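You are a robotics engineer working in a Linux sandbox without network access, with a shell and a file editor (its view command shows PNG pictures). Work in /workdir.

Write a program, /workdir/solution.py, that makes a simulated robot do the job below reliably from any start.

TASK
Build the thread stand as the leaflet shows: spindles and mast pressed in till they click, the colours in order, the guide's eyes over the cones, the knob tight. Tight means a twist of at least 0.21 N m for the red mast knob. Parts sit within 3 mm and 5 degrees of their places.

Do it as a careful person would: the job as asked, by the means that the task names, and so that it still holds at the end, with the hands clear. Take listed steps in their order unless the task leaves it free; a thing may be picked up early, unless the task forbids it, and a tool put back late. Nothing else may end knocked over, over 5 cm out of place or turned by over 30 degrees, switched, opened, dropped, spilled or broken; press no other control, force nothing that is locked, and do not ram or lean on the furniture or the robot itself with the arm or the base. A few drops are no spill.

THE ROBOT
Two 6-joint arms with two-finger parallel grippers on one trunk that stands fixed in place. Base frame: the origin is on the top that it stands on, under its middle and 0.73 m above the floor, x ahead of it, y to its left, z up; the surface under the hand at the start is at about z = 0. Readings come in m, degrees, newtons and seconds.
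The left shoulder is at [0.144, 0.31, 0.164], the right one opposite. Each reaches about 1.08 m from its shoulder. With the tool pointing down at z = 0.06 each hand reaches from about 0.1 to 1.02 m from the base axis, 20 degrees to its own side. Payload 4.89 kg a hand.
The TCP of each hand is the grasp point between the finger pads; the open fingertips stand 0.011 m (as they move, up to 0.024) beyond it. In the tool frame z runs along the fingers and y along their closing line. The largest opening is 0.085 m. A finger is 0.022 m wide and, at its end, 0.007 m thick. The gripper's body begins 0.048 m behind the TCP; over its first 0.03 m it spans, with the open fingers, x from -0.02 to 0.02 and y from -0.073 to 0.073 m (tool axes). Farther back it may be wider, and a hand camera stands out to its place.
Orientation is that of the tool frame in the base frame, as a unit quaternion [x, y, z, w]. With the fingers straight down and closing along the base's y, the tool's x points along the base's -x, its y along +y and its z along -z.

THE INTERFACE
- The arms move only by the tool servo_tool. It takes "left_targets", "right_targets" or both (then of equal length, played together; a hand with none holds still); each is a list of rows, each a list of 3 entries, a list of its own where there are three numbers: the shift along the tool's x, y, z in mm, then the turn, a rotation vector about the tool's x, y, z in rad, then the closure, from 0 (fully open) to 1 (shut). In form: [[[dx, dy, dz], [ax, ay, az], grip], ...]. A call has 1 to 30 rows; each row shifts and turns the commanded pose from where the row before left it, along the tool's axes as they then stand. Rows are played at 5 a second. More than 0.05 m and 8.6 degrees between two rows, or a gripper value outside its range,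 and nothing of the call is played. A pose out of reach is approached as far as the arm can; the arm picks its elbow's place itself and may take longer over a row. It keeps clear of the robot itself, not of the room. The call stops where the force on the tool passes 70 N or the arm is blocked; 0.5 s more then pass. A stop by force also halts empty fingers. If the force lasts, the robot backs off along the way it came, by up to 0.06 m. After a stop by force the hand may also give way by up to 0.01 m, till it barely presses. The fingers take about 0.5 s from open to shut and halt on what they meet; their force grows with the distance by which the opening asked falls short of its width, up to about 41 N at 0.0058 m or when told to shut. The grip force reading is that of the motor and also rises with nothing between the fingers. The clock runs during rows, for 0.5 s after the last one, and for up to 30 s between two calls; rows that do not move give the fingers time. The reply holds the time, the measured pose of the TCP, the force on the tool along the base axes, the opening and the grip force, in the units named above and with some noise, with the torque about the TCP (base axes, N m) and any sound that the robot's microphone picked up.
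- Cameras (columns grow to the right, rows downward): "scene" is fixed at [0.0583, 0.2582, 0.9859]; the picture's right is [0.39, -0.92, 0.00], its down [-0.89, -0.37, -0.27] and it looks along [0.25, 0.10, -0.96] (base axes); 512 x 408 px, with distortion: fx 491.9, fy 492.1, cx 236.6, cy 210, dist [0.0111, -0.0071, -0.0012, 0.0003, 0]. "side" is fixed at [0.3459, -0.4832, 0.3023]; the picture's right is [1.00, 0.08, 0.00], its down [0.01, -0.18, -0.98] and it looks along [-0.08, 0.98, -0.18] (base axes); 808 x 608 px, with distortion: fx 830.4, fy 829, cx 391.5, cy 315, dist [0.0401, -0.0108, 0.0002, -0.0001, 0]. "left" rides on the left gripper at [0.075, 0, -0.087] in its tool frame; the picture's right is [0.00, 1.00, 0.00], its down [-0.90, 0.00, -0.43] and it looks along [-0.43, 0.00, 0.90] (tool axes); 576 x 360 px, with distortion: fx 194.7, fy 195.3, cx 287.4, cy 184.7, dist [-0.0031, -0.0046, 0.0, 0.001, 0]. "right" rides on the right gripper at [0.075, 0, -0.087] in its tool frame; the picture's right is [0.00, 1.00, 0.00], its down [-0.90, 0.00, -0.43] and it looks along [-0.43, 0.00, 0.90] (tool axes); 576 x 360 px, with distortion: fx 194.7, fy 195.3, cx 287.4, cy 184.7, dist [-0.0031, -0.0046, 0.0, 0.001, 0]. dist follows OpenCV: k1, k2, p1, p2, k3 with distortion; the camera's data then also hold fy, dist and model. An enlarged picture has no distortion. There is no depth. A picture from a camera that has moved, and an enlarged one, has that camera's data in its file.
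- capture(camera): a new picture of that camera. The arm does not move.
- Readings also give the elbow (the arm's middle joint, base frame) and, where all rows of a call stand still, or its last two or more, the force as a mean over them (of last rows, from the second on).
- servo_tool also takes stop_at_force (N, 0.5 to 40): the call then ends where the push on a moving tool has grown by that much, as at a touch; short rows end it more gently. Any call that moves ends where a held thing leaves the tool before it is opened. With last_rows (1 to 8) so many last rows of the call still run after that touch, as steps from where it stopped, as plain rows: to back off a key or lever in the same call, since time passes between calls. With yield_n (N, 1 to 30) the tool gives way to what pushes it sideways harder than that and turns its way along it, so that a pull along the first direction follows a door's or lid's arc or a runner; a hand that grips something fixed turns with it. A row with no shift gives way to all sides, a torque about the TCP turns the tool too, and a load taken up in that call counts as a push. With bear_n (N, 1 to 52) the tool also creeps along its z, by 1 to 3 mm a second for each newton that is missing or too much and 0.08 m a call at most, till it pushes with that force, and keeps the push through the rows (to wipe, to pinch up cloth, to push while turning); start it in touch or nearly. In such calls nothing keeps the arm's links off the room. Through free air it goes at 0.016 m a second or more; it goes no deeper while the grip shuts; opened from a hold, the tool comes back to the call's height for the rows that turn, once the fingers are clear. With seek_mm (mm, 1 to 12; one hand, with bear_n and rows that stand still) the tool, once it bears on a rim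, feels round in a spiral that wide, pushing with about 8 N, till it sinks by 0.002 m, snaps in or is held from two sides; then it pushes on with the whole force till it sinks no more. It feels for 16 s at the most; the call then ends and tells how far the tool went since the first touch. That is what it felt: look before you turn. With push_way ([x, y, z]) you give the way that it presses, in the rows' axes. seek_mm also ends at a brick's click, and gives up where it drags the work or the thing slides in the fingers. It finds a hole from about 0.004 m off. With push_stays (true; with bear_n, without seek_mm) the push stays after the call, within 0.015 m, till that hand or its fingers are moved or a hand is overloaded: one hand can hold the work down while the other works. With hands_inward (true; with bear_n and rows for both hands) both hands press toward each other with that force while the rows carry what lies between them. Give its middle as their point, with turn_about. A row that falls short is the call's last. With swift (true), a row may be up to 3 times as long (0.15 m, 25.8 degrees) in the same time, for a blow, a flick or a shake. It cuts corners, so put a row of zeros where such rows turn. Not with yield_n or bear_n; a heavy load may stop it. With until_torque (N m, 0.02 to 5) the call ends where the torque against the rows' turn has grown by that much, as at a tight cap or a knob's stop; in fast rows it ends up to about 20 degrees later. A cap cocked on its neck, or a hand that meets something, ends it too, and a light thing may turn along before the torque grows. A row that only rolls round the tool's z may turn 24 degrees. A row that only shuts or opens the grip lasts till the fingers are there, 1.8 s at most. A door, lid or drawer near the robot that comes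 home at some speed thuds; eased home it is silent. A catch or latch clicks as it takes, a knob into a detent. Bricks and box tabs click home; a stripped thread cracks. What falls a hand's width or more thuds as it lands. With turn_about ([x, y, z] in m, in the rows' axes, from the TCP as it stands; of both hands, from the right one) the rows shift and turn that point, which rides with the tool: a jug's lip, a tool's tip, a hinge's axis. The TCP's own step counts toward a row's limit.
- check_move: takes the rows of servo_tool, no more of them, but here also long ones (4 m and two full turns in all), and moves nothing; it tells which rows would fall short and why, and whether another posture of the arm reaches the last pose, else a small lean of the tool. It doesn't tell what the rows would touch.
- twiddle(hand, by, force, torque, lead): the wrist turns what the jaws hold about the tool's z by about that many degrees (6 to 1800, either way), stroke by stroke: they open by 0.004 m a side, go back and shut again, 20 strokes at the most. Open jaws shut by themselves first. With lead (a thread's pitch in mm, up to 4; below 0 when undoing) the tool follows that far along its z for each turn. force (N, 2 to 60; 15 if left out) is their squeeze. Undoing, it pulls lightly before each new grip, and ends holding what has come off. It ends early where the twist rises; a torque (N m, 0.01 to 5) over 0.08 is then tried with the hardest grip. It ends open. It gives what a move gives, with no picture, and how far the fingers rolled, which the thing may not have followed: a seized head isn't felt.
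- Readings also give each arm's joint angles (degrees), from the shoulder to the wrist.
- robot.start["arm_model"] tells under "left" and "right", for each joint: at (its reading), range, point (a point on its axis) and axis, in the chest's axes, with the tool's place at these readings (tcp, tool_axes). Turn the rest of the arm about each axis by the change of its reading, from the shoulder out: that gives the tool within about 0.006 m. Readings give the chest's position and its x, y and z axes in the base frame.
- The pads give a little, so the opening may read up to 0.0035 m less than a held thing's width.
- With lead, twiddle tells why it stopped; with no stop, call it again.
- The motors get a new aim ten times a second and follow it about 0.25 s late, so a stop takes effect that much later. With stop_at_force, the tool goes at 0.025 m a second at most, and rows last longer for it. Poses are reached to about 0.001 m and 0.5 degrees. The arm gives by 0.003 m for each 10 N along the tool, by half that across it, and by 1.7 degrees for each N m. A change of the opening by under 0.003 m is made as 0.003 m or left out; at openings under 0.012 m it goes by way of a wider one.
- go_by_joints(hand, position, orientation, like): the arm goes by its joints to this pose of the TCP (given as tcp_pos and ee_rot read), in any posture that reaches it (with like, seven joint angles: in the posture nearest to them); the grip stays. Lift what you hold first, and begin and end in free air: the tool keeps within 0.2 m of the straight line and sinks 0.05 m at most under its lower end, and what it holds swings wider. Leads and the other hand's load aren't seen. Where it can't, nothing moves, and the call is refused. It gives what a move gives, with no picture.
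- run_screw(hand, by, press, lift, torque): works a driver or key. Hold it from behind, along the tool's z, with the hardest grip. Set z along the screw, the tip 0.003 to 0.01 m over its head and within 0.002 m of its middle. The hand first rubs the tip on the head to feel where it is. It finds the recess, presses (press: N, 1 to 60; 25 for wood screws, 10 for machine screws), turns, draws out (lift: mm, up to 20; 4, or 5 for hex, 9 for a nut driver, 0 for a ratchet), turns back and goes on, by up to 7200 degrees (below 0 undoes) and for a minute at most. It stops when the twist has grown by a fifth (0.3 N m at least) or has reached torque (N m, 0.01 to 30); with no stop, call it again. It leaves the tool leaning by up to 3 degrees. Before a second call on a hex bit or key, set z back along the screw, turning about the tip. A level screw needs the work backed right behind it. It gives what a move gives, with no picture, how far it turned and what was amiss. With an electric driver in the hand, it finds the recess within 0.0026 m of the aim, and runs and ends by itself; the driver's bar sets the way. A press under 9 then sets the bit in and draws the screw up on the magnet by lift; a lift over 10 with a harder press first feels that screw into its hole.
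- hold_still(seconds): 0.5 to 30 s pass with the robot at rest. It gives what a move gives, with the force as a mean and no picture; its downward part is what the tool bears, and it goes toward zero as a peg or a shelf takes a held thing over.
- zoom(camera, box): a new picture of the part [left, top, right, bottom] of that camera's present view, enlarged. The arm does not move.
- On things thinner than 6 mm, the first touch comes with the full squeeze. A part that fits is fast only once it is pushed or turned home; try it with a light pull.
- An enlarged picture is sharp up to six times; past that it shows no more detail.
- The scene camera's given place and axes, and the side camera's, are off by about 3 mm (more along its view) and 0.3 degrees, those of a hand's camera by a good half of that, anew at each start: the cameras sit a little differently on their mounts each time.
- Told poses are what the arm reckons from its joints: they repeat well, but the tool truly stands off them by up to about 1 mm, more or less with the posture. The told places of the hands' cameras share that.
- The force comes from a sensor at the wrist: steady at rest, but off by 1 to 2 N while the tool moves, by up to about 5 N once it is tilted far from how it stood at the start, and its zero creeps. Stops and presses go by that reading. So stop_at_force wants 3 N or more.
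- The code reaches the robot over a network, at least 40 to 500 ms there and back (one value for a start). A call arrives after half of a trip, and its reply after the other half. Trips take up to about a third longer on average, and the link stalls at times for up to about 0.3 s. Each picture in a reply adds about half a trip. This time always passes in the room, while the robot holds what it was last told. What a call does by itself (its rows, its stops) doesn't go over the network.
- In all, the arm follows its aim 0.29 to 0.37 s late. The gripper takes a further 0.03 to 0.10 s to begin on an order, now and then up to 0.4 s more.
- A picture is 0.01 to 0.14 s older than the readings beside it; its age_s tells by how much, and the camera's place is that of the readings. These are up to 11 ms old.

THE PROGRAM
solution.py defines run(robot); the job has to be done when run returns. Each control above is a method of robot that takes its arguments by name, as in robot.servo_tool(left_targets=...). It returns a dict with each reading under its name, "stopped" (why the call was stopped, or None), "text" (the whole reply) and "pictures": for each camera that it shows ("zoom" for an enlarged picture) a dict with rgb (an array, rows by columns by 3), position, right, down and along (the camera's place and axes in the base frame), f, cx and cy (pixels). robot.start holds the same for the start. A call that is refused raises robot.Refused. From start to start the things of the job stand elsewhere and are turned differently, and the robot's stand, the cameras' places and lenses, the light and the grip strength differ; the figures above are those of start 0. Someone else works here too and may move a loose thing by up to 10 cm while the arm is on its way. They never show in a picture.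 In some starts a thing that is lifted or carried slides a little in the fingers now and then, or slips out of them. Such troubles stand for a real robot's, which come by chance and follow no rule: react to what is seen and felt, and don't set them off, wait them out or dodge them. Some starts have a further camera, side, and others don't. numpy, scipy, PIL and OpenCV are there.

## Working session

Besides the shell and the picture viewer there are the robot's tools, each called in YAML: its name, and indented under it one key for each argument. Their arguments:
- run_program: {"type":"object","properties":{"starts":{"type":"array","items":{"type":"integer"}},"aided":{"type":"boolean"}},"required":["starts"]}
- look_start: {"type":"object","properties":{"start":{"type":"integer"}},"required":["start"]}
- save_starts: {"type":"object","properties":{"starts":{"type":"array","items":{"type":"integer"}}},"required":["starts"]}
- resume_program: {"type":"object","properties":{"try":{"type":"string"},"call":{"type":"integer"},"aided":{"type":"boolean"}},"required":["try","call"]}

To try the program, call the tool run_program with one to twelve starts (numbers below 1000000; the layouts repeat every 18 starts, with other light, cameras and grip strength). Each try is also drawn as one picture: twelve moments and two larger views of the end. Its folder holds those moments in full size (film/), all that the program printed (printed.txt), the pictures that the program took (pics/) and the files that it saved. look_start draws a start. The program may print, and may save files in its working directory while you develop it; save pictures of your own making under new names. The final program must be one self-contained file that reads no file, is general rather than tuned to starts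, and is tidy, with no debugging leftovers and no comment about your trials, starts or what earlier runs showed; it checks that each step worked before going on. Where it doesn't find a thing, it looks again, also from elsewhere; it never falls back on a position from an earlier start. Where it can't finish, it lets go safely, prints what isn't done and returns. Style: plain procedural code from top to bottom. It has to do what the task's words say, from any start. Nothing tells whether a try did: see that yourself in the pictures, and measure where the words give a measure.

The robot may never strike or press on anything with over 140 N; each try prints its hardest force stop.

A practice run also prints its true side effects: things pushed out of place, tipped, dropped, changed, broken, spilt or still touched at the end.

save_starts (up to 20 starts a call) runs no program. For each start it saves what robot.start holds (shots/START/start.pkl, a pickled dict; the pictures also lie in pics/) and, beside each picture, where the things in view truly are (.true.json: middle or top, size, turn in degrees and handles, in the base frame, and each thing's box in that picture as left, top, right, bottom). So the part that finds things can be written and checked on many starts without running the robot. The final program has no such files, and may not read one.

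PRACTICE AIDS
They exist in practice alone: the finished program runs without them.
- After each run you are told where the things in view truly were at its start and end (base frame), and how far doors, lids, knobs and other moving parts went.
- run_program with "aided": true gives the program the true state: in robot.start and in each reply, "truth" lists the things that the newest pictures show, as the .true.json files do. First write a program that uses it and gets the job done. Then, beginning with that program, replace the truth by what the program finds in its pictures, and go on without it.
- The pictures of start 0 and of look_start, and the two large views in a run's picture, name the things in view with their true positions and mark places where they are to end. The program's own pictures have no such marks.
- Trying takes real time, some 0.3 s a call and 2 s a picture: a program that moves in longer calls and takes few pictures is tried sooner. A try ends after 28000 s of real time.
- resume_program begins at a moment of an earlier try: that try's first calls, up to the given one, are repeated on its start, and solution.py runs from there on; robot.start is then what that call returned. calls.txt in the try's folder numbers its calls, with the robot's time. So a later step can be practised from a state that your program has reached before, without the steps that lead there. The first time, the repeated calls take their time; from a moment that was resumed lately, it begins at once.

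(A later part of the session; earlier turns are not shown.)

```bash
cd /workdir && wc -l src/* && cat src/10_* src/20_* src/30_*
```

```text
  179 src/10_geometry.py
   35 src/20_shapes.py
  225 src/30_vision.py
  181 src/40_arms.py
  107 src/45_things.py
  279 src/50_paths.py
   96 src/60_looking.py
  152 src/65_search.py
   86 src/66_finding.py
  169 src/67_watching.py
  139 src/70_grips.py
  261 src/80_handling.py
   85 src/85_fastening.py
   91 src/90_job.py
 2085 total
"""Builds the thread stand: spindles, cone holders, cones, mast, guide and knob, in the leaflet's order.

Parts are found by fitting their edge models to pictures. Every grasp and path is planned against a model of
both arms and of what was seen on the table. Lengths are in metres, angles in radians, poses are 4x4 matrices.
"""
from contextlib import suppress
from itertools import islice, product

import cv2
import numpy as np
from scipy.fft import fft2, ifft2
from scipy.spatial import ConvexHull
from scipy.spatial.transform import Rotation

MM = 0.001
DEG = np.pi / 180
X, Y, Z = np.eye(3)
HANDS = ("left", "right")


# ---------------------------------------------------------------- poses

def turn(axis, angle):
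    return Rotation.from_rotvec(np.asarray(axis, float) * angle).as_matrix()


def pose(position=(0, 0, 0), rotation=np.eye(3)):
    T = np.eye(4)
    T[:3, :3] = rotation
    T[:3, 3] = position
    return T


def inverse(T):
    return pose(-T[:3, :3].T @ T[:3, 3], T[:3, :3].T)


def apply(T, points):
    return np.asarray(points) @ T[:3, :3].T + T[:3, 3]


def shifted(T, by):
    return pose(T[:3, 3] + by, T[:3, :3])


def rotvec(R):
    return Rotation.from_matrix(R).as_rotvec()


def spin(degrees):
    return pose(rotation=turn(Z, degrees * DEG))


def yaw_of(T):
    return np.arctan2(T[1, 0], T[0, 0])


def lean_of(T):
    return np.arccos(np.clip(T[2, 2], -1, 1))


def levelled(T):
    return pose(T[:3, 3] * [1, 1, 0], turn(Z, yaw_of(T)))


def unit(v):
    return v / np.maximum(np.linalg.norm(v, axis=-1, keepdims=True), 1e-12)


def distance(a, b):
    return float(np.linalg.norm(a[:3, 3] - b[:3, 3]))


def angle_between(a, b):
    return float(np.linalg.norm(rotvec(a[:3, :3].T @ b[:3, :3])))


def spun_like(T, like, step):
    """The pose T, spun about its own z by whole steps (degrees) till it is most like another."""
    R = T[:3, :3].T @ like[:3, :3]
    return T @ spin(step * round(np.arctan2(R[1, 0] - R[0, 1], R[0, 0] + R[1, 1]) / DEG / step))


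def between(A, B, share):
    """The pose at this share of the straight way from A to B."""
    return pose(A[:3, 3] + share * (B[:3, 3] - A[:3, 3]),
                A[:3, :3] @ turn(rotvec(A[:3, :3].T @ B[:3, :3]), share))


# ---------------------------------------------------------------- shapes of the parts (given in mm)
# A shape holds edge points with their directions, tapers (whose outlines depend on the view),
# convex solids that hide what is behind them, and blocks (boxes and cylinders) for collision checks.

def shape(points=(), tangents=(), tapers=(), solids=(), blocks=()):
    return dict(points=np.reshape(points, (-1, 3)), tangents=np.reshape(tangents, (-1, 3)),
                tapers=list(tapers), solids=list(solids), blocks=list(blocks))


def join(*shapes):
    return shape(np.vstack([s["points"] for s in shapes]), np.vstack([s["tangents"] for s in shapes]),
                 *[sum((s[key] for s in shapes), []) for key in ("tapers", "solids", "blocks")])


def moved(s, T):
    R = T[:3, :3]
    return shape(apply(T, s["points"]), s["tangents"] @ R.T,
                 [(apply(T, a), ra, apply(T, b), rb) for a, ra, b, rb in s["tapers"]],
                 [(n @ R.T, d + n @ R.T @ T[:3, 3]) for n, d in s["solids"]],
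                 [(T @ frame, half, is_round) for frame, half, is_round in s["blocks"]])


def at(s, x=0, y=0, z=0):
    return moved(s, pose(np.array([x, y, z]) * MM))


def line(a, b, step=2.5):
    a, b = np.array(a, float), np.array(b, float)
    n = max(1, int(np.linalg.norm(b - a) / step))
    return shape((a + np.outer((np.arange(n) + 0.5) / n, b - a)) * MM, np.tile(unit(b - a), (n, 1)))


def outline(corners, z, step=2.5):
    return join(*[line((*a, z), (*b, z), step) for a, b in zip(corners, corners[1:] + corners[:1])])


def ring(radius, z):
    a = np.linspace(0, 2 * np.pi, int(np.clip(radius * 2.2, 16, 48)), endpoint=False)
    return shape(np.stack([radius * np.cos(a), radius * np.sin(a), z + 0 * a], 1) * MM,
                 np.stack([-np.sin(a), np.cos(a), 0 * a], 1))


def rectangle(wide, deep):
    return [(-wide / 2, -deep / 2), (wide / 2, -deep / 2), (wide / 2, deep / 2), (-wide / 2, deep / 2)]


def prism(corners, z0, z1):
    """The solid over a convex outline that runs counterclockwise."""
    c = np.array(corners, float)
    side = unit(np.roll(c, -1, 0) - c)
    normals = np.stack([side[:, 1], -side[:, 0], 0 * side[:, 0]], 1)
    return shape(solids=[(np.vstack([normals, Z, -Z]), np.r_[(normals[:, :2] * c).sum(1), z1, -z0] * MM)])


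def block(wide, deep, z0, z1, is_round=False):
    return shape(blocks=[(pose(Z * (z0 + z1) / 2 * MM), np.array([wide, deep, z1 - z0]) / 2 * MM, is_round)])


def bar(wide, deep, z0, z1, step=2.5):
    c = rectangle(wide, deep)
    return join(outline(c, z0, step), outline(c, z1, step), prism(c, z0, z1), block(wide, deep, z0, z1),
                *[line((*p, z0), (*p, z1), 1.5 * step) for p in c])


def taper(r0, z0, r1, z1):
    a = np.linspace(0, 2 * np.pi, 12, endpoint=False)
    slope = (r0 - r1) / (z1 - z0)
    normals = np.stack([np.cos(a), np.sin(a), slope + 0 * a], 1)
    solid = (np.vstack([normals, Z, -Z]), np.r_[0 * a + 0.96 * r0 + slope * z0, z1, -z0] * MM)
    wide = 2 * max(r0, r1)
    return join(shape(tapers=[(Z * z0 * MM, r0 * MM, Z * z1 * MM, r1 * MM)], solids=[solid]),
                block(wide, wide, z0, z1, True))


def disc(r0, z0, r1, z1):
    return join(taper(r0, z0, r1, z1), ring(r0, z0), ring(r1, z1))


def rounded(corners, radii):
    """An outline whose corners are replaced by arcs."""
    c = np.array(corners, float)
    out = []
    for before, here, after, radius in zip(np.roll(c, 1, 0), c, np.roll(c, -1, 0), radii):
        u, v = unit(before - here), unit(after - here)
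        half = np.arccos(u @ v) / 2
        middle = here + unit(u + v) * radius / np.sin(half)
        first = np.arctan2(*(here + u * radius / np.tan(half) - middle)[::-1])
        for a in first + np.linspace(0, np.pi - 2 * half, 2 + int((np.pi - 2 * half) / 0.35)):
            out.append(tuple(middle + radius * np.array([np.cos(a), np.sin(a)])))
    return out


def below(s, z):
    """The same shape, hiding nothing above z, so that the rim of a chamfered hole stays in view."""
    return dict(s, solids=[(n, np.r_[d[:-2], z * MM, d[-1]]) for n, d in s["solids"]])


SOCKET_X, SOCKET_Y, MAST_Y = (-68, 0, 68), -24.6, 39.4      # on the base, whose y points to the mast
RACK_X = (-75.5, -25.5, 24.5, 77.5)                         # three spindles, then the mast
PLATE = rounded([(-105, -62.5), (105, -62.5), (105, 27.3), (29.7, 62.5), (-29.7, 62.5), (-105, 27.3)],
                [22, 30, 20, 20, 20, 20])
BOSS = join(below(taper(13, 16, 12, 33.6), 31.5), ring(12, 33.6), ring(5.15, 32.4))
EYE = join(disc(9, 0, 9, 9), ring(2.8, 9), ring(2.8, 0))
LOBES = [tuple((15 + 0.85 * np.cos(8 * a)) * np.array([np.cos(a), np.sin(a)])) for a in np.arange(48) * np.pi / 24]
SHAPES = {
    "base": join(outline(PLATE, 14, 5), prism(PLATE, 0, 14), at(block(210, 90, -8, 16), 0, -17.5),
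                 at(block(130, 36, -8, 16), 0, 45), *[at(BOSS, x, SOCKET_Y) for x in SOCKET_X],
                 at(join(below(bar(24.8, 24.8, 16, 42), 39.5), outline(rectangle(14.5, 14.5), 40.3)), 0, MAST_Y)),
    "spindle": join(dict(taper(5, 1, 5, 89), blocks=[]), block(10, 10, 0, 90, True), ring(5, 1), ring(5, 89), ring(4.1, 90)),
    "holder": join(disc(28, 0, 28, 4), taper(17, 4, 17, 17), taper(17, 17, 13.5, 36), ring(17, 4),
                   ring(13.5, 36), ring(5.4, 36), ring(5.4, 0)),
    "cone": join(taper(26, 0, 26, 6), ring(26, 0), taper(26, 6, 20, 95), ring(20, 95), disc(10.5, 95, 9, 108),
                 ring(5.9, 108)),
    "mast": join(bar(14, 14, 0, 200, 4), bar(10, 10, 200, 216), taper(2.9, 216, 2.9, 228), ring(2.2, 228)),
    "guide": join(bar(25, 25, 0, 18), outline(rectangle(10.5, 10.5), 18), at(bar(12, 43, 0, 8), 0, -34),
                  *[at(bar(51, 9.7, 0, 8.3), x, -64) for x in (-34, 34)], *[at(EYE, x, -64) for x in SOCKET_X]),
    "knob": join(outline(LOBES, 19.5), outline(LOBES, 5), dict(taper(14.2, 5, 14.2, 19.5), tapers=[], blocks=[]),
                 block(32, 32, 0, 20, True)),
    "rack": bar(210, 60, 0, 34, 6),
    "drum": join(disc(43, 0, 43, 3), taper(36, 3, 36, 52), ring(33, 52), ring(11.5, 52)),
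    "roll": join(disc(48, 0, 48, 48), ring(37, 48)),
    "leaflet": join(moved(join(outline(rectangle(420, 305), 0, 10), prism(rectangle(420, 305), -2, 0),
                               block(420, 305, -40, 0)), pose((0, 0.0763, 0.132), turn(X, 60 * DEG))),
                    at(block(420, 90, 0, 180), 0, 148)),
}


# ---------------------------------------------------------------- fitting shapes to pictures

MOUNTS = {}       # camera -> correction of its told pose, in its own axes


def make_view(name, picture):
    """A picture without distortion, with its camera's pose."""
    rgb, f, middle = picture["rgb"], picture["f"], np.array([picture["cx"], picture["cy"]])
    if "dist" in picture:
        lens = np.array([[f, 0, middle[0]], [0, picture.get("fy", f), middle[1]], [0, 0, 1]])
        ideal = np.array([[f, 0, middle[0]], [0, f, middle[1]], [0, 0, 1]])
        maps = cv2.initUndistortRectifyMap(lens, np.array(picture["dist"]), None, ideal, rgb.shape[1::-1], 5)
        rgb = cv2.remap(rgb, *maps, cv2.INTER_CUBIC, borderMode=cv2.BORDER_REPLICATE)
    axes = np.stack([picture["right"], picture["down"], picture["along"]], 1)
    told = pose(picture["position"], Rotation.from_matrix(axes).as_matrix())
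    image = cv2.GaussianBlur(rgb.astype(np.float32), (0, 0), 0.7)
    gx, gy = cv2.Scharr(image, -1, 1, 0) / 32, cv2.Scharr(image, -1, 0, 1) / 32
    grain = float(np.median(np.sqrt((gx ** 2 + gy ** 2).sum(2))))
    return dict(name=name, image=image, gx=gx, gy=gy, grain=max(grain, 0.8), f=f, middle=middle, told=told,
                camera=told @ MOUNTS.setdefault(name, np.eye(4)), size=np.array(rgb.shape[1::-1]), hiders=[], mask=None)


def project(view, points):
    """Pixels and depths of points."""
    p = (points - view["camera"][:3, 3]) @ view["camera"][:3, :3]
    return view["middle"] + view["f"] * p[..., :2] / np.maximum(p[..., 2:], 1e-3), p[..., 2]


def unproject(view, pixels, height):
    """Where the rays through pixels meet a level plane."""
    pixels = np.asarray(pixels, float)
    rays = np.concatenate([(pixels - view["middle"]) / view["f"], np.ones(pixels.shape[:-1] + (1,))], -1)
    rays = rays @ view["camera"][:3, :3].T
    eye = view["camera"][:3, 3]
    return eye + rays * ((height - eye[2]) / np.minimum(rays[..., 2:], -1e-3))


def sample(image, pixels):
    flat = pixels.reshape(len(pixels), -1, 2).astype(np.float32)
    values = cv2.remap(image, flat, None, cv2.INTER_LINEAR, borderMode=cv2.BORDER_REPLICATE)
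    return values.reshape(pixels.shape[:-1] + image.shape[2:])


def hidden(points, eye, solids):
    """Which points cannot be seen from the eye because of these solids."""
    out = np.zeros(len(points), bool)
    for normals, offsets in solids:
        start = points @ normals.T - (offsets - 0.25 * MM)
        end = eye @ normals.T - (offsets - 0.25 * MM)
        with np.errstate(divide="ignore", invalid="ignore"):
            cross = start / (start - end)
        enter = np.where(start > 0, np.where(end > 0, 2, cross), 0).max(1)
        leave = np.where(end > 0, np.where(start > 0, -1, cross), 1).min(1)
        out |= enter < leave
    return out


def in_sight(view, points, solids=()):
    pixels, depth = project(view, points)
    seen = (depth > 0.02) & (pixels > 3).all(1) & (pixels < view["size"] - 4).all(1)
    if view["mask"] is not None:
        seen[seen] = view["mask"][pixels[seen, 1].astype(int), pixels[seen, 0].astype(int)] == 0
    seen[seen] = ~hidden(points[seen], view["camera"][:3, 3], list(solids) + view["hiders"])
    return seen


def edges_of(s, eye):
    """Edge points and directions of a shape, with the outlines of its tapers as seen from the eye."""
    points, tangents = [s["points"]], [s["tangents"]]
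    for a, ra, b, rb in s["tapers"]:
        length = np.linalg.norm(b - a)
        axis, slope = (b - a) / length, (ra - rb) / length
        along = (eye - a) @ axis
        across = eye - a - along * axis
        cosine = (ra - slope * along) / max(np.linalg.norm(across), 1e-6)
        if abs(cosine) < 0.98:
            n = max(1, int(length / (3 * MM)))
            for sign in (-1, 1):
                out = cosine * unit(across) + sign * np.sqrt(1 - cosine ** 2) * np.cross(axis, unit(across))
                run = b + rb * out - a - ra * out
                points.append(a + ra * out + np.outer((np.arange(n) + 0.5) / n, run))
                tangents.append(np.tile(unit(run), (n, 1)))
    return np.vstack(points), np.vstack(tangents)


def visible_edges(view, s, others=()):
    """Visible edge points of a placed shape, their directions, and their share of what could be in view."""
    eye = view["camera"][:3, 3]
    points, tangents = edges_of(s, eye)
    facing = ~hidden(points, eye, s["solids"]) & (np.abs((unit(points - eye) * tangents).sum(1)) < 0.97)
    points, tangents = points[facing], tangents[facing]
    seen = in_sight(view, points, others)
    return points[seen], tangents[seen], seen.mean() if len(seen) else 0.0


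def edge_pixels(view, points, tangents):
    """Pixels, normals in the picture, and pixels per metre of edge points."""
    pixels, depth = project(view, points)
    way = unit(project(view, points + 1e-4 * tangents)[0] - pixels)
    return pixels, np.stack([way[:, 1], -way[:, 0]], 1), view["f"] / depth


def seek_edges(view, pixels, normals, reach):
    """For each pixel, the offset along its normal to the likeliest edge within reach, and that edge's strength."""
    steps = np.arange(-np.ceil(reach) - 1, np.ceil(reach) + 1.1, 0.5 if reach < 6 else 1.0)
    ways = np.stack([-normals[:, 1], normals[:, 0]], 1)
    slope = 0
    for aside in (-1.5, 0, 1.5):
        spots = (pixels + aside * ways)[:, None] + steps[:, None] * normals[:, None]
        slope = slope + (sample(view["gx"], spots) * normals[:, None, :1]
                         + sample(view["gy"], spots) * normals[:, None, 1:]) / 3
    power = np.linalg.norm(slope, axis=2) / view["grain"]
    before, here, after = power[:, :-2], power[:, 1:-1], power[:, 2:]
    peaks = np.where((here >= before) & (here > after), here, 0)
    best = (peaks / (peaks + 4) * np.exp(-0.7 * (steps[1:-1] / reach) ** 2)).argmax(1)
    a, b, c = (v[np.arange(len(best)), best] for v in (before, here, after))
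    offsets = steps[1:-1][best] + (steps[1] - steps[0]) * np.clip(0.5 * (a - c) / np.minimum(a - 2 * b + c, -1e-6), -1, 1)
    return offsets, peaks[np.arange(len(best)), best]


def edge_terms(view, points, tangents, reach):
    """Weighted equations that pull edge points onto the picture's edges: a gradient per point and a misfit."""
    pixels, normals, scale = edge_pixels(view, points, tangents)
    reach = max(reach * float(np.median(scale)), 2.0)
    offsets, power = seek_edges(view, pixels, normals, reach)
    weights = np.clip((power - 1.2) / 3, 0, 1) * np.maximum(1 - (offsets / (reach + 0.5)) ** 2, 0) ** 2
    inside = np.concatenate([normals, -((pixels - view["middle"]) * normals).sum(1, keepdims=True) / view["f"]], 1)
    gradients = scale[:, None] * inside @ view["camera"][:3, :3].T
    noise = np.hypot(max(1.5, reach / 2), 0.4 * MM * scale)
    return gradients * (np.sqrt(weights) / noise)[:, None], offsets * np.sqrt(weights) / noise


def twisted(T, twist):
    return pose(T[:3, 3] + twist[:3], turn(twist[3:], 1) @ T[:3, :3])


def twist_between(A, B):
    return np.r_[B[:3, 3] - A[:3, 3], rotvec(B[:3, :3] @ A[:3, :3].T)]


def stiffness(spread):
    return np.diag(1 / (np.reshape(spread, (-1, 6)) * np.repeat([MM, DEG], 3)).ravel() ** 2)


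def fit(s, T, views, spread, reaches=(3, 2, 1.2, 0.8, 0.6), others=(), axes=np.eye(3), pivot=(0, 0, 0)):
    """Moves a shape from pose T till its edges lie on those of the views.

    spread says how far the pivot may shift along, and the shape turn about, each of the axes (mm and degrees).
    """
    s, T = at(s, *-np.array(pivot) / MM), T @ pose(pivot)
    frame = np.kron(np.eye(2), axes)
    prior = frame @ stiffness(spread) @ frame.T
    first = T
    for reach in reaches:
        placed = moved(s, T)
        edges = [(view, apply(inverse(T), p), t @ T[:3, :3])
                 for view in views for p, t, _ in [visible_edges(view, placed, others)] if len(p)]
        for _ in range(3):
            H, g = prior, -prior @ twist_between(first, T)
            for view, points, tangents in edges:
                points = apply(T, points)
                gradients, misfit = edge_terms(view, points, tangents @ T[:3, :3].T, reach * MM)
                J = np.hstack([gradients, np.cross(points - T[:3, 3], gradients)])
                H, g = H + J.T @ J, g + J.T @ misfit
            T = twisted(T, np.linalg.solve(H, g))
    return T @ pose(-np.array(pivot))


def agreement(s, T, views, others=()):
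    """How well the views show a shape at T (0 to 1), and how many full sights of it they amount to."""
    total = weight = sights = 0.0
    for view in views:
        points, tangents, share = visible_edges(view, moved(s, T), others)
        if len(points) >= 8:
            pixels, normals, scale = edge_pixels(view, points, tangents)
            near = max(1.0, 0.5 * MM * float(np.median(scale)))
            offsets, power = seek_edges(view, pixels, normals, near)
            hits = np.clip((power - 1.2) / 1.5, 0, 1) * (np.abs(offsets) < near)
            sharp = share * min(float(np.median(scale)), 2000)
            total, weight, sights = total + sharp * hits.mean(), weight + sharp, sights + share
    return total / max(weight, 1e-9), sights


def calibrate(shapes, poses, views, trust, reaches):
    """Finds how the cameras truly sit, together with the poses of shapes on the table that their views show."""
    cameras = sorted({view["name"] for view in views})
    first = poses = list(poses) + [MOUNTS[name] for name in cameras]
    prior = stiffness([[30, 30, 0.5, 0.15, 0.15, 10]] * len(shapes) + [
        trust * np.array([2, 2, 2, 0.2, 0.2, 0.2] if name in HANDS else [4, 4, 12, 0.4, 0.4, 0.4]) for name in cameras])
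    for reach in reaches:
        placed = [moved(s, T) for s, T in zip(shapes, poses)]
        edges = [(i, view, apply(inverse(poses[i]), p), t @ poses[i][:3, :3]) for i in range(len(shapes)) for view in views
                 for p, t, _ in [visible_edges(view, placed[i], sum((o["solids"] for o in placed if o is not placed[i]), []))]
                 if len(p)]
        for _ in range(3):
            H, g = prior.copy(), -prior @ np.concatenate([twist_between(A, B) for A, B in zip(first, poses)])
            for i, view, points, tangents in edges:
                points, j = apply(poses[i], points), len(shapes) + cameras.index(view["name"])
                far = reach * MM * (1 if view["name"] in HANDS else 1.8)
                gradients, misfit = edge_terms(view, points, tangents @ poses[i][:3, :3].T, far)
                own = gradients @ view["camera"][:3, :3]
                J = np.hstack([gradients, np.cross(points - poses[i][:3, 3], gradients),
                               -own, -np.cross(apply(inverse(view["camera"]), points), own)])
                columns = np.r_[6 * i:6 * i + 6, 6 * j:6 * j + 6]
                H[np.ix_(columns, columns)] += J.T @ J
                g[columns] += J.T @ misfit
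            poses = [twisted(T, step) for T, step in zip(poses, np.linalg.solve(H, g).reshape(-1, 6))]
            MOUNTS.update(zip(cameras, poses[len(shapes):]))
            for view in views:
                view["camera"] = view["told"] @ MOUNTS[view["name"]]
    return poses[:len(shapes)]


def redness(s, T, views):
    """How much red outweighs green on a shape, from -1 to 1."""
    colours = [np.ones((1, 3))]
    for view in views:
        points = visible_edges(view, moved(s, T))[0]
        if len(points):
            pixels = project(view, points)[0]
            colours.append(sample(view["image"], (pixels + pixels.mean(0))[:, None] / 2)[:, 0])
    colours = np.vstack(colours) + 4
    return float(np.median((colours[:, 0] - colours[:, 1]) / (colours[:, 0] + colours[:, 1])))
```

```bash
cd /workdir && cat src/40_* src/45_* src/50_*
```

```text
# ---------------------------------------------------------------- the arms: kinematics and bodies

STATE = dict(robot=None, reading=None, arm={}, opening={}, aim={}, held={}, busy="left", calibrated=set(), heard="",
             berth=0.0, mishaps=[])


def read_arm_model(start):
    for hand in HANDS:
        model = start["arm_model"][hand]
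        p = np.array(model["point"])[[0, 1, 3, 4, 5, 6]]
        tcp, across = np.array(model["tcp"]), np.array(model["axis"][1])
        out = across * np.sign(across @ (p[1] - p[0]))
        STATE["arm"][hand] = dict(
            foot=p[0] + start["chest position"], side=np.sign(p[0][1]), shoulder=out @ (p[1] - p[0]),
            fore_offset=out @ (p[2] - p[0]), wrist_offset=out @ (p[4] - p[0]),
            upper=np.linalg.norm(np.cross(p[2] - p[1], out)), fore=np.linalg.norm(p[3] - p[2]),
            wrist=abs((p[5] - p[4]) @ np.array(model["axis"][5])),
            tool=(tcp - p[4]) @ np.array(model["tool_axes"])[:, 2],
            limits=np.array(model["range"])[[0, 1, 3, 4, 5, 6]] * DEG)
    SHAPES.update(posts=fixed_posts(), plate=at(bar(196, 60, 80, 110), -23))
    SHAPES["robot"] = join(SHAPES["posts"], SHAPES["plate"])


def joints(hand):
    return np.array(STATE["reading"][hand + "_joint angles"])[[0, 1, 3, 4, 5, 6]] * DEG


def tool_pose(hand):
    r = STATE["reading"]
    return pose(r[hand + "_tcp_pos"], Rotation.from_quat(r[hand + "_ee_rot"]).as_matrix())


def arm_plane(arm, pan):
    """The level direction in which an arm points, and the one in which its shoulder sticks out."""
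    heading = -arm["side"] * pan
    return (np.stack([np.cos(heading), np.sin(heading), 0 * pan], -1),
            arm["side"] * np.stack([np.sin(heading), -np.cos(heading), 0 * pan], -1))


def forward(hand, q):
    """For rows of joint angles: the tool's poses, and the arm as rods (link, ends, radius, number of balls)."""
    arm, q = STATE["arm"][hand], np.atleast_2d(q)
    ahead, out = arm_plane(arm, q[:, 0])

    def way(angle):
        return np.sin(angle)[:, None] * ahead + np.cos(angle)[:, None] * Z

    pitch = q[:, 1] + q[:, 2] - q[:, 3]
    elbow = arm["foot"] + arm["upper"] * way(q[:, 1])
    wrist = elbow + arm["fore"] * way(q[:, 1] + q[:, 2])
    hinge = way(pitch + np.pi / 2)
    centre = wrist + arm["wrist_offset"] * out + arm["wrist"] * hinge
    z = np.cos(q[:, 4:5]) * out - np.sin(q[:, 4:5]) * way(pitch)
    x = -np.cos(q[:, 5:6]) * hinge + arm["side"] * np.sin(q[:, 5:6]) * np.cross(z, hinge)
    T = np.tile(np.eye(4), (len(q), 1, 1))
    T[:, :3, :] = np.stack([x, np.cross(z, x), z, centre + arm["tool"] * z], 2)
    foot, fore = arm["foot"] + 0 * out, way(q[:, 1] + q[:, 2])
    return T, [(0, foot + 0.06 * out, foot + 0.162 * out, 0.068, 3),
               (1, foot + arm["shoulder"] * out, elbow + arm["shoulder"] * out, 0.058, 9),
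               (2, elbow + 0.02 * out, elbow + 0.155 * out, 0.064, 4),
               (3, elbow + arm["fore_offset"] * out, wrist + arm["fore_offset"] * out, 0.047, 10),
               (3, wrist + 0.005 * out - 0.08 * fore, wrist + 0.005 * out + 0.016 * fore, 0.066, 4),
               (4, wrist + 0.04 * out, wrist + arm["wrist_offset"] * out, 0.044, 4),
               (5, centre - (arm["wrist"] + 0.02) * hinge, centre, 0.044, 4),
               (6, centre - 0.02 * z, centre + 0.08 * z, 0.044, 4)]


def solve_joints(hand, T):
    """The joint angles, in the posture that the arms start in, for a tool pose; None if it is out of reach."""
    arm, z = STATE["arm"][hand], T[:3, 2]
    centre = T[:3, 3] - arm["tool"] * z - arm["foot"]
    level = np.hypot(centre[0], centre[1])
    if level < arm["wrist_offset"] + 0.02:
        return None
    pan = -arm["side"] * np.arctan2(centre[1], centre[0]) - np.arcsin(arm["wrist_offset"] / level)
    ahead, out = arm_plane(arm, pan)
    pitch = np.arctan2(-z @ ahead, -z[2])
    hinge = np.cos(pitch) * ahead - np.sin(pitch) * Z
    wrist = centre - arm["wrist"] * hinge
    r, h = wrist @ ahead, wrist[2]
    cosine = (r * r + h * h - arm["upper"] ** 2 - arm["fore"] ** 2) / (2 * arm["upper"] * arm["fore"])
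    if abs(cosine) > 1:
        return None
    elbow = np.arccos(cosine)
    lift = np.arctan2(r, h) - np.arctan2(arm["fore"] * np.sin(elbow), arm["upper"] + arm["fore"] * cosine)
    q = np.array([pan, lift, elbow, lift + elbow - pitch, np.arccos(np.clip(z @ out, -1, 1)),
                  np.arctan2(arm["side"] * T[:3, 0] @ np.cross(z, hinge), -T[:3, 0] @ hinge)])
    return q if within_limits(hand, q) else None


def safe_limits(hand):
    """The joints' ranges, kept off their ends and off the stretched arm and the straight wrist."""
    limits = STATE["arm"][hand]["limits"] + [4 * DEG, -4 * DEG]
    limits[2], limits[4] = (20 * DEG, 157 * DEG), (20 * DEG, 160 * DEG)
    return limits


def within_limits(hand, q):
    limits = safe_limits(hand)
    return bool(((q >= limits[:, 0]) & (q <= limits[:, 1])).all())


def fingertip(opening):
    """How far the fingertips stand beyond the TCP; they swing forward as they close."""
    return np.sqrt(0.05715 ** 2 - (opening / 2 - 0.0052) ** 2) - 0.0328


def gripper_balls(opening):
    """The gripper as balls (x, y, z, radius) in the tool frame."""
    half, tip = opening / 2 / MM, fingertip(opening) / MM
    low, high = np.array([half + 21, tip - 50]), np.array([min(55 + half / 3, 61), -63 - 0.55 * half])
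    balls = [(0, 0, -120, 41), (0, 0, -142, 41), (82, 0, -99, 20), (52, 0, -120, 13),
             (-44, 0, -91, 17), (-44, 0, -111, 17)]
    for s in (-1, 1):
        balls += [(0, s * 13, -67, 20), (0, s * 22, -86, 22)]
        balls += [(0, s * y, z, 15) for share in (0.33, 0.66, 1) for y, z in [low + share * (high - low)]]
        for t in (-1, 1):
            balls += [(t * 9, s * (half + 3.5), tip - 2, 2.5), (t * 7, s * (half + 7), tip - 47, 12),
                      (t * 4, s * low[0], low[1], 11)]
            balls += [(t * 5, s * (half + 6.5), tip - back, 6.5) for back in (8, 19, 30)]
    return np.array(balls, float) * MM


def surface_balls(s):
    """Small balls all over a shape's blocks."""
    balls = []
    for frame, half, is_round in s["blocks"]:
        x, y, z = (np.linspace(-h, h, 2 + int(h / 0.009)) for h in half)
        a = np.linspace(0, 2 * np.pi, 4 + int(half[0] / 0.003), endpoint=False)
        rim = (np.stack([np.cos(a), np.sin(a)], 1) * half[0] if is_round else
               [(u, v) for u in x for v in y if abs(u) == half[0] or abs(v) == half[1]])
        balls += list(apply(frame, [(u, v, w) for u, v in rim for w in z]))
    return np.c_[balls, np.full(len(balls), MM)]


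def body_balls(hand, q, opening, load=None):
    """Centres (rows, balls, 3) and radii of an arm's balls, and the link that each belongs to.

    Links 0 to 6 run from the shoulder to the wrist; 7 is the gripper and 8 its load (kind, pose in the tool).
    """
    T, rods = forward(hand, q)
    groups = [gripper_balls(opening)]
    if load is not None:
        balls = surface_balls(SHAPES[load[0]])
        groups.append(np.c_[apply(load[1], balls[:, :3]), balls[:, 3]])
    centres = [a[:, None] + np.linspace(0, 1, n)[:, None] * (b - a)[:, None] for _, a, b, _, n in rods]
    centres += [g[:, :3] @ T[:, :3, :3].transpose(0, 2, 1) + T[:, None, :3, 3] for g in groups]
    radii = [np.full(n, r) for *_, r, n in rods] + [g[:, 3] for g in groups]
    links = [np.full(len(r), link) for link, r in zip([rod[0] for rod in rods] + [7, 8], radii)]
    return np.concatenate(centres, 1), np.concatenate(radii), np.concatenate(links)


def fixed_posts():
    """The arms' feet, and the trunk with its pole."""
    feet = [at(join(taper(76, 0, 76, 100), taper(62, 100, 62, 240)), *arm["foot"][:2] / MM)
            for arm in STATE["arm"].values()]
    pole = moved(taper(30, 0, 30, 1000), pose((-0.008, 0, 0.1), turn(Y, -12.5 * DEG)))
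    return join(*feet, taper(56, 0, 56, 85), pole)


def block_gaps(centres, blocks):
    """The distance of each point to the nearest of these boxes and cylinders."""
    gaps = np.full(centres.shape[:-1], 1.0)
    for frame, half, is_round in blocks:
        d = np.abs((centres - frame[:3, 3]) @ frame[:3, :3])
        if is_round:
            a, b, c = np.hypot(d[..., 0], d[..., 1]) - half[0], -1.0, d[..., 2] - half[2]
        else:
            a, b, c = d[..., 0] - half[0], d[..., 1] - half[1], d[..., 2] - half[2]
        outside = np.sqrt(np.maximum(a, 0) ** 2 + np.maximum(b, 0) ** 2 + np.maximum(c, 0) ** 2)
        gaps = np.minimum(gaps, outside + np.minimum(np.maximum(np.maximum(a, b), c), 0))
    return gaps


def ball_gaps(centres, radii, others, other_radii):
    """For each row, the least gap between two sets of balls."""
    squares = ((centres ** 2).sum(-1)[:, :, None] + (others ** 2).sum(-1)[:, None]
               - 2 * centres @ others.transpose(0, 2, 1))
    return (np.sqrt(np.maximum(squares, 0)) - radii[:, None] - other_radii).min((1, 2))


# ---------------------------------------------------------------- what is known of the room and the things

CONES = ("pink cone", "cream cone", "teal cone")          # in the order of the sockets
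SPINDLES = ("spindle 1", "spindle 2", "spindle 3")
HOLDERS = ("holder 1", "holder 2", "holder 3")
RODS = ("spindle", "mast")
BYSTANDERS = ("drum", "roll", "leaflet 1", "leaflet 2")
ON_TABLE = ("base", *BYSTANDERS, "rack", "guide", *CONES, *HOLDERS, "knob")
THINGS = {}       # name -> its pose T, the thing that it sits on, and whether it is lost from view
ROOM = dict(wall=None, back=0.68, cameras=[], area=None)      # y of the left wall, x of the back wall


class Trouble(Exception):
    """A step did not work out as planned."""


def other(hand):
    return HANDS[hand == "left"]


def kind_of(name):
    return next(word for word in name.split() if word in SHAPES)


def shape_of(name):
    return SHAPES[kind_of(name)]


def placed_shape(name):
    return moved(shape_of(name), THINGS[name]["T"])


def note(name, T, on=None):
    """Notes where a thing is; what sits on it goes along."""
    for child in family(name)[1:]:
        note(child, T @ inverse(THINGS[name]["T"]) @ THINGS[child]["T"], name)
    THINGS[name] = dict(T=T, on=on, lost=False)


def family(name):
    return [name] + [child for child, thing in THINGS.items() if thing["on"] == name]


def assembly(name):
    """The shape of a thing together with what sits on it."""
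    return join(shape_of(name), *[moved(placed_shape(child), inverse(THINGS[name]["T"])) for child in family(name)[1:]])


def lose(name):
    for member in family(name):
        THINGS[member] = dict(THINGS[member], lost=True, on=None if member == name else name)


def hand_with(name):
    return next((hand for hand, load in STATE["held"].items() if load["name"] == name), None)


def make_seat(on, place, rim=0.0):
    """A place (mm) on another thing or on the table, and the height at which a part begins to go into it."""
    return dict(on=on, T=pose(np.array(place) * MM), depth=max(rim - place[2], 0) * MM)


def seat_pose(seat):
    return THINGS[seat["on"]]["T"] @ seat["T"] if seat["on"] else seat["T"]


def sitter(seat):
    """The name of the thing in a seat, if there is one."""
    return next((name for name in standing() if THINGS[name]["on"] == seat["on"]
                 and distance(THINGS[name]["T"], seat_pose(seat)) < 3.5 * MM), None)


def rack_seats(name):
    """The holes of the rack that this part fits."""
    holes = {"spindle": RACK_X[:3], "mast": RACK_X[3:]}.get(kind_of(name), ())
    return [make_seat("rack", (x, 0, 10), 34) for x in holes if "rack" in standing()]


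def standing(skip=()):
    """The names of the things whose places are known and that are in no hand."""
    return [name for name, thing in THINGS.items() if name not in skip and not hand_with(name) and not thing["lost"]]


def blocks_around(*skip):
    return [block for name in standing(skip) for block in placed_shape(name)["blocks"]]


def solids_around(*skip):
    """What may hide a thing: the other things, what the hands hold, and the robot's fixed body."""
    shapes = [placed_shape(name) for name in standing(skip)] + [SHAPES["robot"]]
    shapes += [moved(shape_of(load["name"]), tool_pose(hand) @ load["grip"])
               for hand, load in STATE["held"].items() if load["name"] not in skip]
    return [solid for s in shapes for solid in s["solids"]]


def corners_of(s):
    return surface_balls(s)[:, :3]


def has_place(name, T, gap=-0.006):
    """Whether a thing could be at T with this gap to the others."""
    s = moved(shape_of(name), T)
    points = np.vstack([corners_of(s)] + [frame[:3, 3] for frame, _, _ in s["blocks"]])
    return (block_gaps(points, blocks_around(*family(name)) + SHAPES["robot"]["blocks"]).min() > gap
            and ROOM["wall"] + 0.01 - points[:, 1].max() > gap)


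# ---------------------------------------------------------------- clearance and paths

RANDOM = np.random.default_rng(0)


def cruise():
    """Hands and loads travel above this height: over everything low, and over the mast while its place is unknown."""
    return 0.125 if "mast" in standing() or hand_with("mast") else 0.26


def load_of(hand):
    load = STATE["held"].get(hand)
    return load and (kind_of(load["name"]), load["grip"])


def setting(hand, skip=(), alone=False, **changes):
    """Everything that a clearance check needs; alone leaves out the other arm."""
    o = other(hand)
    centres, radii, _ = body_balls(o, joints(o), STATE["opening"][o], load_of(o))
    room = [(pose(Y * (ROOM["wall"] + 0.997)), np.array([3, 1, 3.0]), False),
            (pose(X * (ROOM["back"] + 1)), np.array([1, 3, 3.0]), False)]
    room += [(pose(p), np.full(3, 0.06), True) for p in ROOM["cameras"]] + SHAPES["plate"]["blocks"]
    return dict(dict(hand=hand, opening=STATE["opening"][hand], load=load_of(hand), blocks=room + blocks_around(*skip),
                     neighbour=None if alone else (centres, radii), lowest=-1), **changes)


def clearance(scene, q):
    """For each row of joint angles, the least room to spare around the arm, its gripper and its load."""
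    centres, radii, link = body_balls(scene["hand"], q, scene["opening"], scene["load"])
    heights, hand = centres[..., 2] - radii, link >= 7
    wide = radii + np.select([link == 8, link == 7], [0.002, 0.026], 0.014)     # the robot keeps this far from itself
    berth = np.where((link >= 3) & (link <= 5), STATE["berth"], 0)              # extra room for the forearm and wrist
    rooms = [(block_gaps(centres, scene["blocks"]) - radii - berth).min(1),
             (heights * np.where(radii < 0.007, 4, 1)).min(1),                  # fingertips may come near the table
             np.where(heights[:, hand].min(1) < scene["lowest"], -1, 1),
             (block_gaps(centres[:, link >= 2], SHAPES["posts"]["blocks"]) - wide[link >= 2]).min(1),
             ball_gaps(centres[:, link >= 5], wide[link >= 5], centres[:, link <= 1], radii[link <= 1]),
             ball_gaps(centres[:, hand], wide[hand], centres[:, link == 3], radii[link == 3])]
    if scene["neighbour"] is not None:
        rooms.append(ball_gaps(centres, wide, *scene["neighbour"]))
    return np.min(rooms, 0)


def lowest_point(scene, q):
    centres, radii, link = body_balls(scene["hand"], q, scene["opening"], scene["load"])
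    return (centres[..., 2] - radii)[:, link >= 7].min()


def straight(hand, *poses, step=0.012):
    """Joint angles along straight lines through tool poses; None if a piece is out of reach."""
    path = [solve_joints(hand, poses[0])]
    for A, B in zip(poses, poses[1:]):
        n = 1 + int(max(distance(A, B) / step, angle_between(A, B) * 0.15 / step))
        path += [solve_joints(hand, between(A, B, (i + 1) / n)) for i in range(n)]
    if any(q is None for q in path) or np.abs(np.diff(path, axis=0)).max(initial=0) > 25 * DEG:
        return None


def sweep(q0, q1):
    """Joint angles from q0 to q1 in steps of about a centimetre at the hand."""
    n = 1 + int(np.linalg.norm((q1 - q0) * [0.7, 0.7, 0.6, 0.4, 0.4, 0.12]) / 0.014)
    return np.linspace(q0, q1, n + 1)


def is_clear(scene, path, margin):
    return all(clearance(scene, piece).min() >= margin for piece in (path[len(path) // 8::6], path) if len(piece))


def way_out(scene, q, margin):
    """A short way from q up to cruising height and this much room; it never comes nearer to things than it starts."""
    hand, room, T = scene["hand"], clearance(scene, q)[0], forward(scene["hand"], q)[0][0]

    def lack(room_there, q_there):
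        return max(margin - room_there, 0) + 0.06 * max(cruise() - lowest_point(scene, q_there), 0)

    best = lack(room, q), room, np.array([q])
    outward = unit((T[:3, 3] - STATE["arm"][hand]["foot"]) * [1, 1, 0])
    for far in (0.02, 0.04, 0.07, 0.1, 0.13, 0.17):
        for way in (Z, -T[:3, 2], unit(Z + outward), outward, unit(Z - Y), unit(Z - X), unit(Z - outward)):
            path = straight(hand, T, shifted(T, far * way)) if best[0] > 0 else None
            rooms = clearance(scene, path) if path is not None else [-1]
            if min(rooms) >= min(room, 0.006) - MM and lack(rooms[-1], path[-1]) < max(best[0] - MM, 1e-6):
                best = lack(rooms[-1], path[-1]), rooms[-1], path
    return best[1:]


def search_path(scene, q0, q1, margin):
    """Grows a tree from each end till the two meet, then cuts the corners."""
    limits = safe_limits(scene["hand"])
    low = np.maximum(np.minimum(q0, q1) - 0.7, limits[:, 0])
    high = np.minimum(np.maximum(q0, q1) + 0.7, limits[:, 1])
    trees = [[[q0]], [[q1]]]
    for attempt in range(300):
        goal, branches = RANDOM.uniform(low, high), [None, None]
        for side in (attempt % 2, 1 - attempt % 2):
            branch = min(trees[side], key=lambda b: np.linalg.norm((b[-1] - goal) * [1, 1, 1, 0.6, 0.6, 0.2]))
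            steps = sweep(branch[-1], goal)[::2]
            blocked = np.flatnonzero(clearance(scene, steps) < margin)
            if len(blocked) and blocked[0] < 4:
                break
            goal = steps[blocked[0] - 2] if len(blocked) else goal
            branches[side] = branch + [goal]
            trees[side].append(branches[side])
        if None not in branches and np.allclose(branches[0][-1], branches[1][-1]):
            corners = branches[0] + branches[1][-2::-1]
            path = np.vstack([sweep(a, b) for a, b in zip(corners, corners[1:])])
            for _ in range(25):
                i, j = np.sort(RANDOM.integers(len(path), size=2))
                if is_clear(scene, sweep(path[i], path[j]), margin):
                    path = np.vstack([path[:i], sweep(path[i], path[j]), path[j + 1:]])
            return path
    return None


def plan_path(scene, q0, q1):
    """Joint angles along a clear way: straight if it can be, else over the things, else around them."""
    hand = scene["hand"]
    T0, T1 = forward(hand, [q0, q1])[0]
    direct = straight(hand, T0, T1) if distance(T0, T1) < 0.15 else None
    ends = clearance(scene, [q0, q1]).min()
    if direct is not None and is_clear(scene, direct, np.clip(ends - 2 * MM, min(ends, 3 * MM) - 1e-4, 0.015)):
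        return direct
    for wish in (0.02, 0.008):
        (room0, first), (room1, last) = way_out(scene, q0, wish), way_out(scene, q1, wish)
        margin = min(room0, room1, wish) - MM
        if margin < 0:
            return None
        a, b = first[-1], last[-1]
        above = dict(scene, lowest=min(cruise(), lowest_point(scene, [a, b])) - 0.005)
        ends = forward(hand, [a, b])[0]
        ways = [[a, b]]
        for height in np.arange(min(ends[:, 2, 3]) + 0.04, 0.56, 0.05):
            for bulge in (0, 0.08):
                raised = [solve_joints(hand, shifted(T, Z * max(height - T[2, 3], 0) + bulge * unit(
                    (T[:3, 3] - STATE["arm"][hand]["foot"]) * [1, 1, 0]))) for T in ends]
                if raised[0] is not None and raised[1] is not None:
                    ways.append([a, *raised, b])
        paths = (np.vstack([sweep(u, v) for u, v in zip(way, way[1:])]) for way in ways)
        path = next((p for p in paths if is_clear(above, p, margin)), None)
        if path is None:
            path = search_path(above, a, b, margin)
        if path is not None:
            return np.vstack([first, path, last[::-1]])
    return None


# ---------------------------------------------------------------- moving

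def call(control, **arguments):
    reply = getattr(STATE["robot"], control)(**arguments)
    if "t" in reply:
        STATE["reading"] = reply
    STATE["heard"] += " ".join(row for row in reply["text"].splitlines() if row.startswith("heard"))
    log_call(control, arguments, reply)  #D
    return reply


def rows_along(hand, poses, start):
    closure = 1.0 if hand in STATE["held"] else float(np.clip(1 - STATE["opening"][hand] / 0.085, 0, 1))
    steps = [inverse(A) @ B for A, B in zip([start] + list(poses), poses)]
    return [[(step[:3, 3] / MM).tolist(), rotvec(step[:3, :3]).tolist(), closure] for step in steps]


def in_reach(hand, paths):
    """Whether the robot itself agrees that the arm can go along these paths, one after the other."""
    counts = [min(len(path), 2 + int(18 * len(path) / sum(map(len, paths)))) for path in paths]
    stops = np.vstack([path[np.linspace(0, len(path) - 1, n + 1).astype(int)[1:]] for path, n in zip(paths, counts)])
    try:
        rows = rows_along(hand, list(forward(hand, stops)[0]), tool_pose(hand))
        return "fall short" not in call("check_move", **{hand + "_targets": rows})["text"]
    except STATE["robot"].Refused:
        return True


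def aimed(hand):
    """Where the motors aim: near the last goal, unless the tool stands well off that."""
    T = tool_pose(hand)
    aim = STATE["aim"].get(hand, T)
    return between(aim, T, 0.3) if distance(aim, T) < 1.2 * MM and angle_between(aim, T) < DEG else T


def play(hand, poses, **options):
    """Sends the tool through poses, one a row; returns the last reply."""
    rows = rows_along(hand, poses, aimed(hand))
    STATE["aim"][hand], leaning = poses[-1], "leant on" in STATE["reading"].get("text", "")
    for first in range(0, len(rows), 30):
        reply = call("servo_tool", **{hand + "_targets": rows[first:first + 30]}, **options)
        load = STATE["held"].get(hand)
        if load and ("left the tool" in (reply["stopped"] or "") or reply[hand + "_width"] < 0.4 * load["width"]):
            THINGS[load["name"]] = dict(T=tool_pose(hand) @ load["grip"], on=None, lost=True)
            del STATE["held"][hand]
            raise Trouble(f"the {load['name']} is not between the fingers")
        if "leant on" in reply["text"] and not leaning:
            STATE["berth"] += 0.01
            reply = dict(reply, stopped="the arm touched something")
        if reply["stopped"]:
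            break
    return reply


def follow(hand, path, goal):
    """Plays a path of joint angles, easing in and out."""
    T = forward(hand, path)[0]
    turns = Rotation.from_matrix(T[:-1, :3, :3].transpose(0, 2, 1) @ T[1:, :3, :3]).magnitude()
    cost = np.maximum.reduce([np.linalg.norm(np.diff(T[:, :3, 3], axis=0), axis=1) / 0.036, turns / (7.5 * DEG),
                              np.abs(np.diff(path, axis=0)).max(1) / (10 * DEG)])
    marks = np.r_[0, np.cumsum(cost + 1e-9)]
    weights = np.r_[0.35, 0.7, np.ones(int(np.ceil(max(marks[-1] - 2.1, 0)))), 0.7, 0.35]
    stops = np.cumsum(weights) / weights.sum() * marks[-1]
    poses = list(forward(hand, np.stack([np.interp(stops, marks, angle) for angle in path.T], 1))[0])
    reply = play(hand, poses[:-1] + [goal])
    if reply["stopped"] or distance(tool_pose(hand), goal) > 0.012:
        raise Trouble(f"the {hand} arm did not get through ({reply['stopped']})")


def path_to(scene, start, goal):
    q0, q1 = solve_joints(scene["hand"], start), solve_joints(scene["hand"], goal)
    return None if q1 is None else plan_path(scene, joints(scene["hand"]) if q0 is None else q0, q1)


def travel(hand, goal):
    """Takes the tool to a pose along a clear way."""
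    path = path_to(setting(hand), tool_pose(hand), goal)
    if path is None:
        raise Trouble(f"no clear way for the {hand} arm")
    follow(hand, path, goal)


def slide(hand, goal, step=0.02, **options):
    """Takes the tool straight to a pose, in rows of at most this length."""
    start = aimed(hand)
    n = 1 + int(max(distance(start, goal) / step, angle_between(start, goal) / (5 * DEG)))
    return play(hand, [between(start, goal, (i + 1) / n) for i in range(n)], **options)


def settle(hand, goal):
    """Slides to a pose through free air and corrects what is left of the way."""
    for near in (0.5, 1.2, 1.2):
        if distance(tool_pose(hand), goal) < near * MM and angle_between(tool_pose(hand), goal) < near * DEG:
            break
        if slide(hand, goal)["stopped"]:
            raise Trouble(f"the {hand} arm was stopped")


def set_fingers(hand, opening):
    STATE["opening"][hand] = opening
    return play(hand, [aimed(hand)])


def facing(position, heading, tilt=0):
    """A tool pose with the fingers down, the camera toward this heading, and the fingertips swung toward it."""
    return pose(position, turn(Z, heading + np.pi) @ turn(Y, tilt) @ np.diag([-1.0, 1, -1]))


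def make_way(hand, poses):
    """Parks the other arm well away from where this one is to work."""
    STATE["busy"], idle, scene = hand, other(hand), setting(other(hand))
    angles = [q for T in poses for q in [solve_joints(hand, T)] if q is not None]
    centres, radii, _ = body_balls(hand, angles, 0.085, load_of(hand))

    def gap(q):
        return ball_gaps(centres, radii, *body_balls(idle, q, scene["opening"], scene["load"])[:2]).min()

    if gap(joints(idle)) > 0.08:
        return
    places = []
    for heading, out, height in product(np.arange(-75, 76, 15) * DEG, (0.3, 0.42), (0.38, 0.5, 0.64)):
        T = facing(STATE["arm"][idle]["foot"] + [out * np.cos(heading), out * np.sin(heading), 0], heading + np.pi)
        T[2, 3] = height
        q = solve_joints(idle, T)
        if q is not None and abs(T[1, 3]) < 0.52 and clearance(scene, q)[0] > 0.02:
            places.append((min(gap(q), 0.2) - 0.01 * np.abs(q - joints(idle)).sum(), T))
    for _, T in sorted(places, key=lambda place: -place[0])[:4]:
        path = path_to(scene, tool_pose(idle), T)
        if path is not None:
            return follow(idle, path, T)
```

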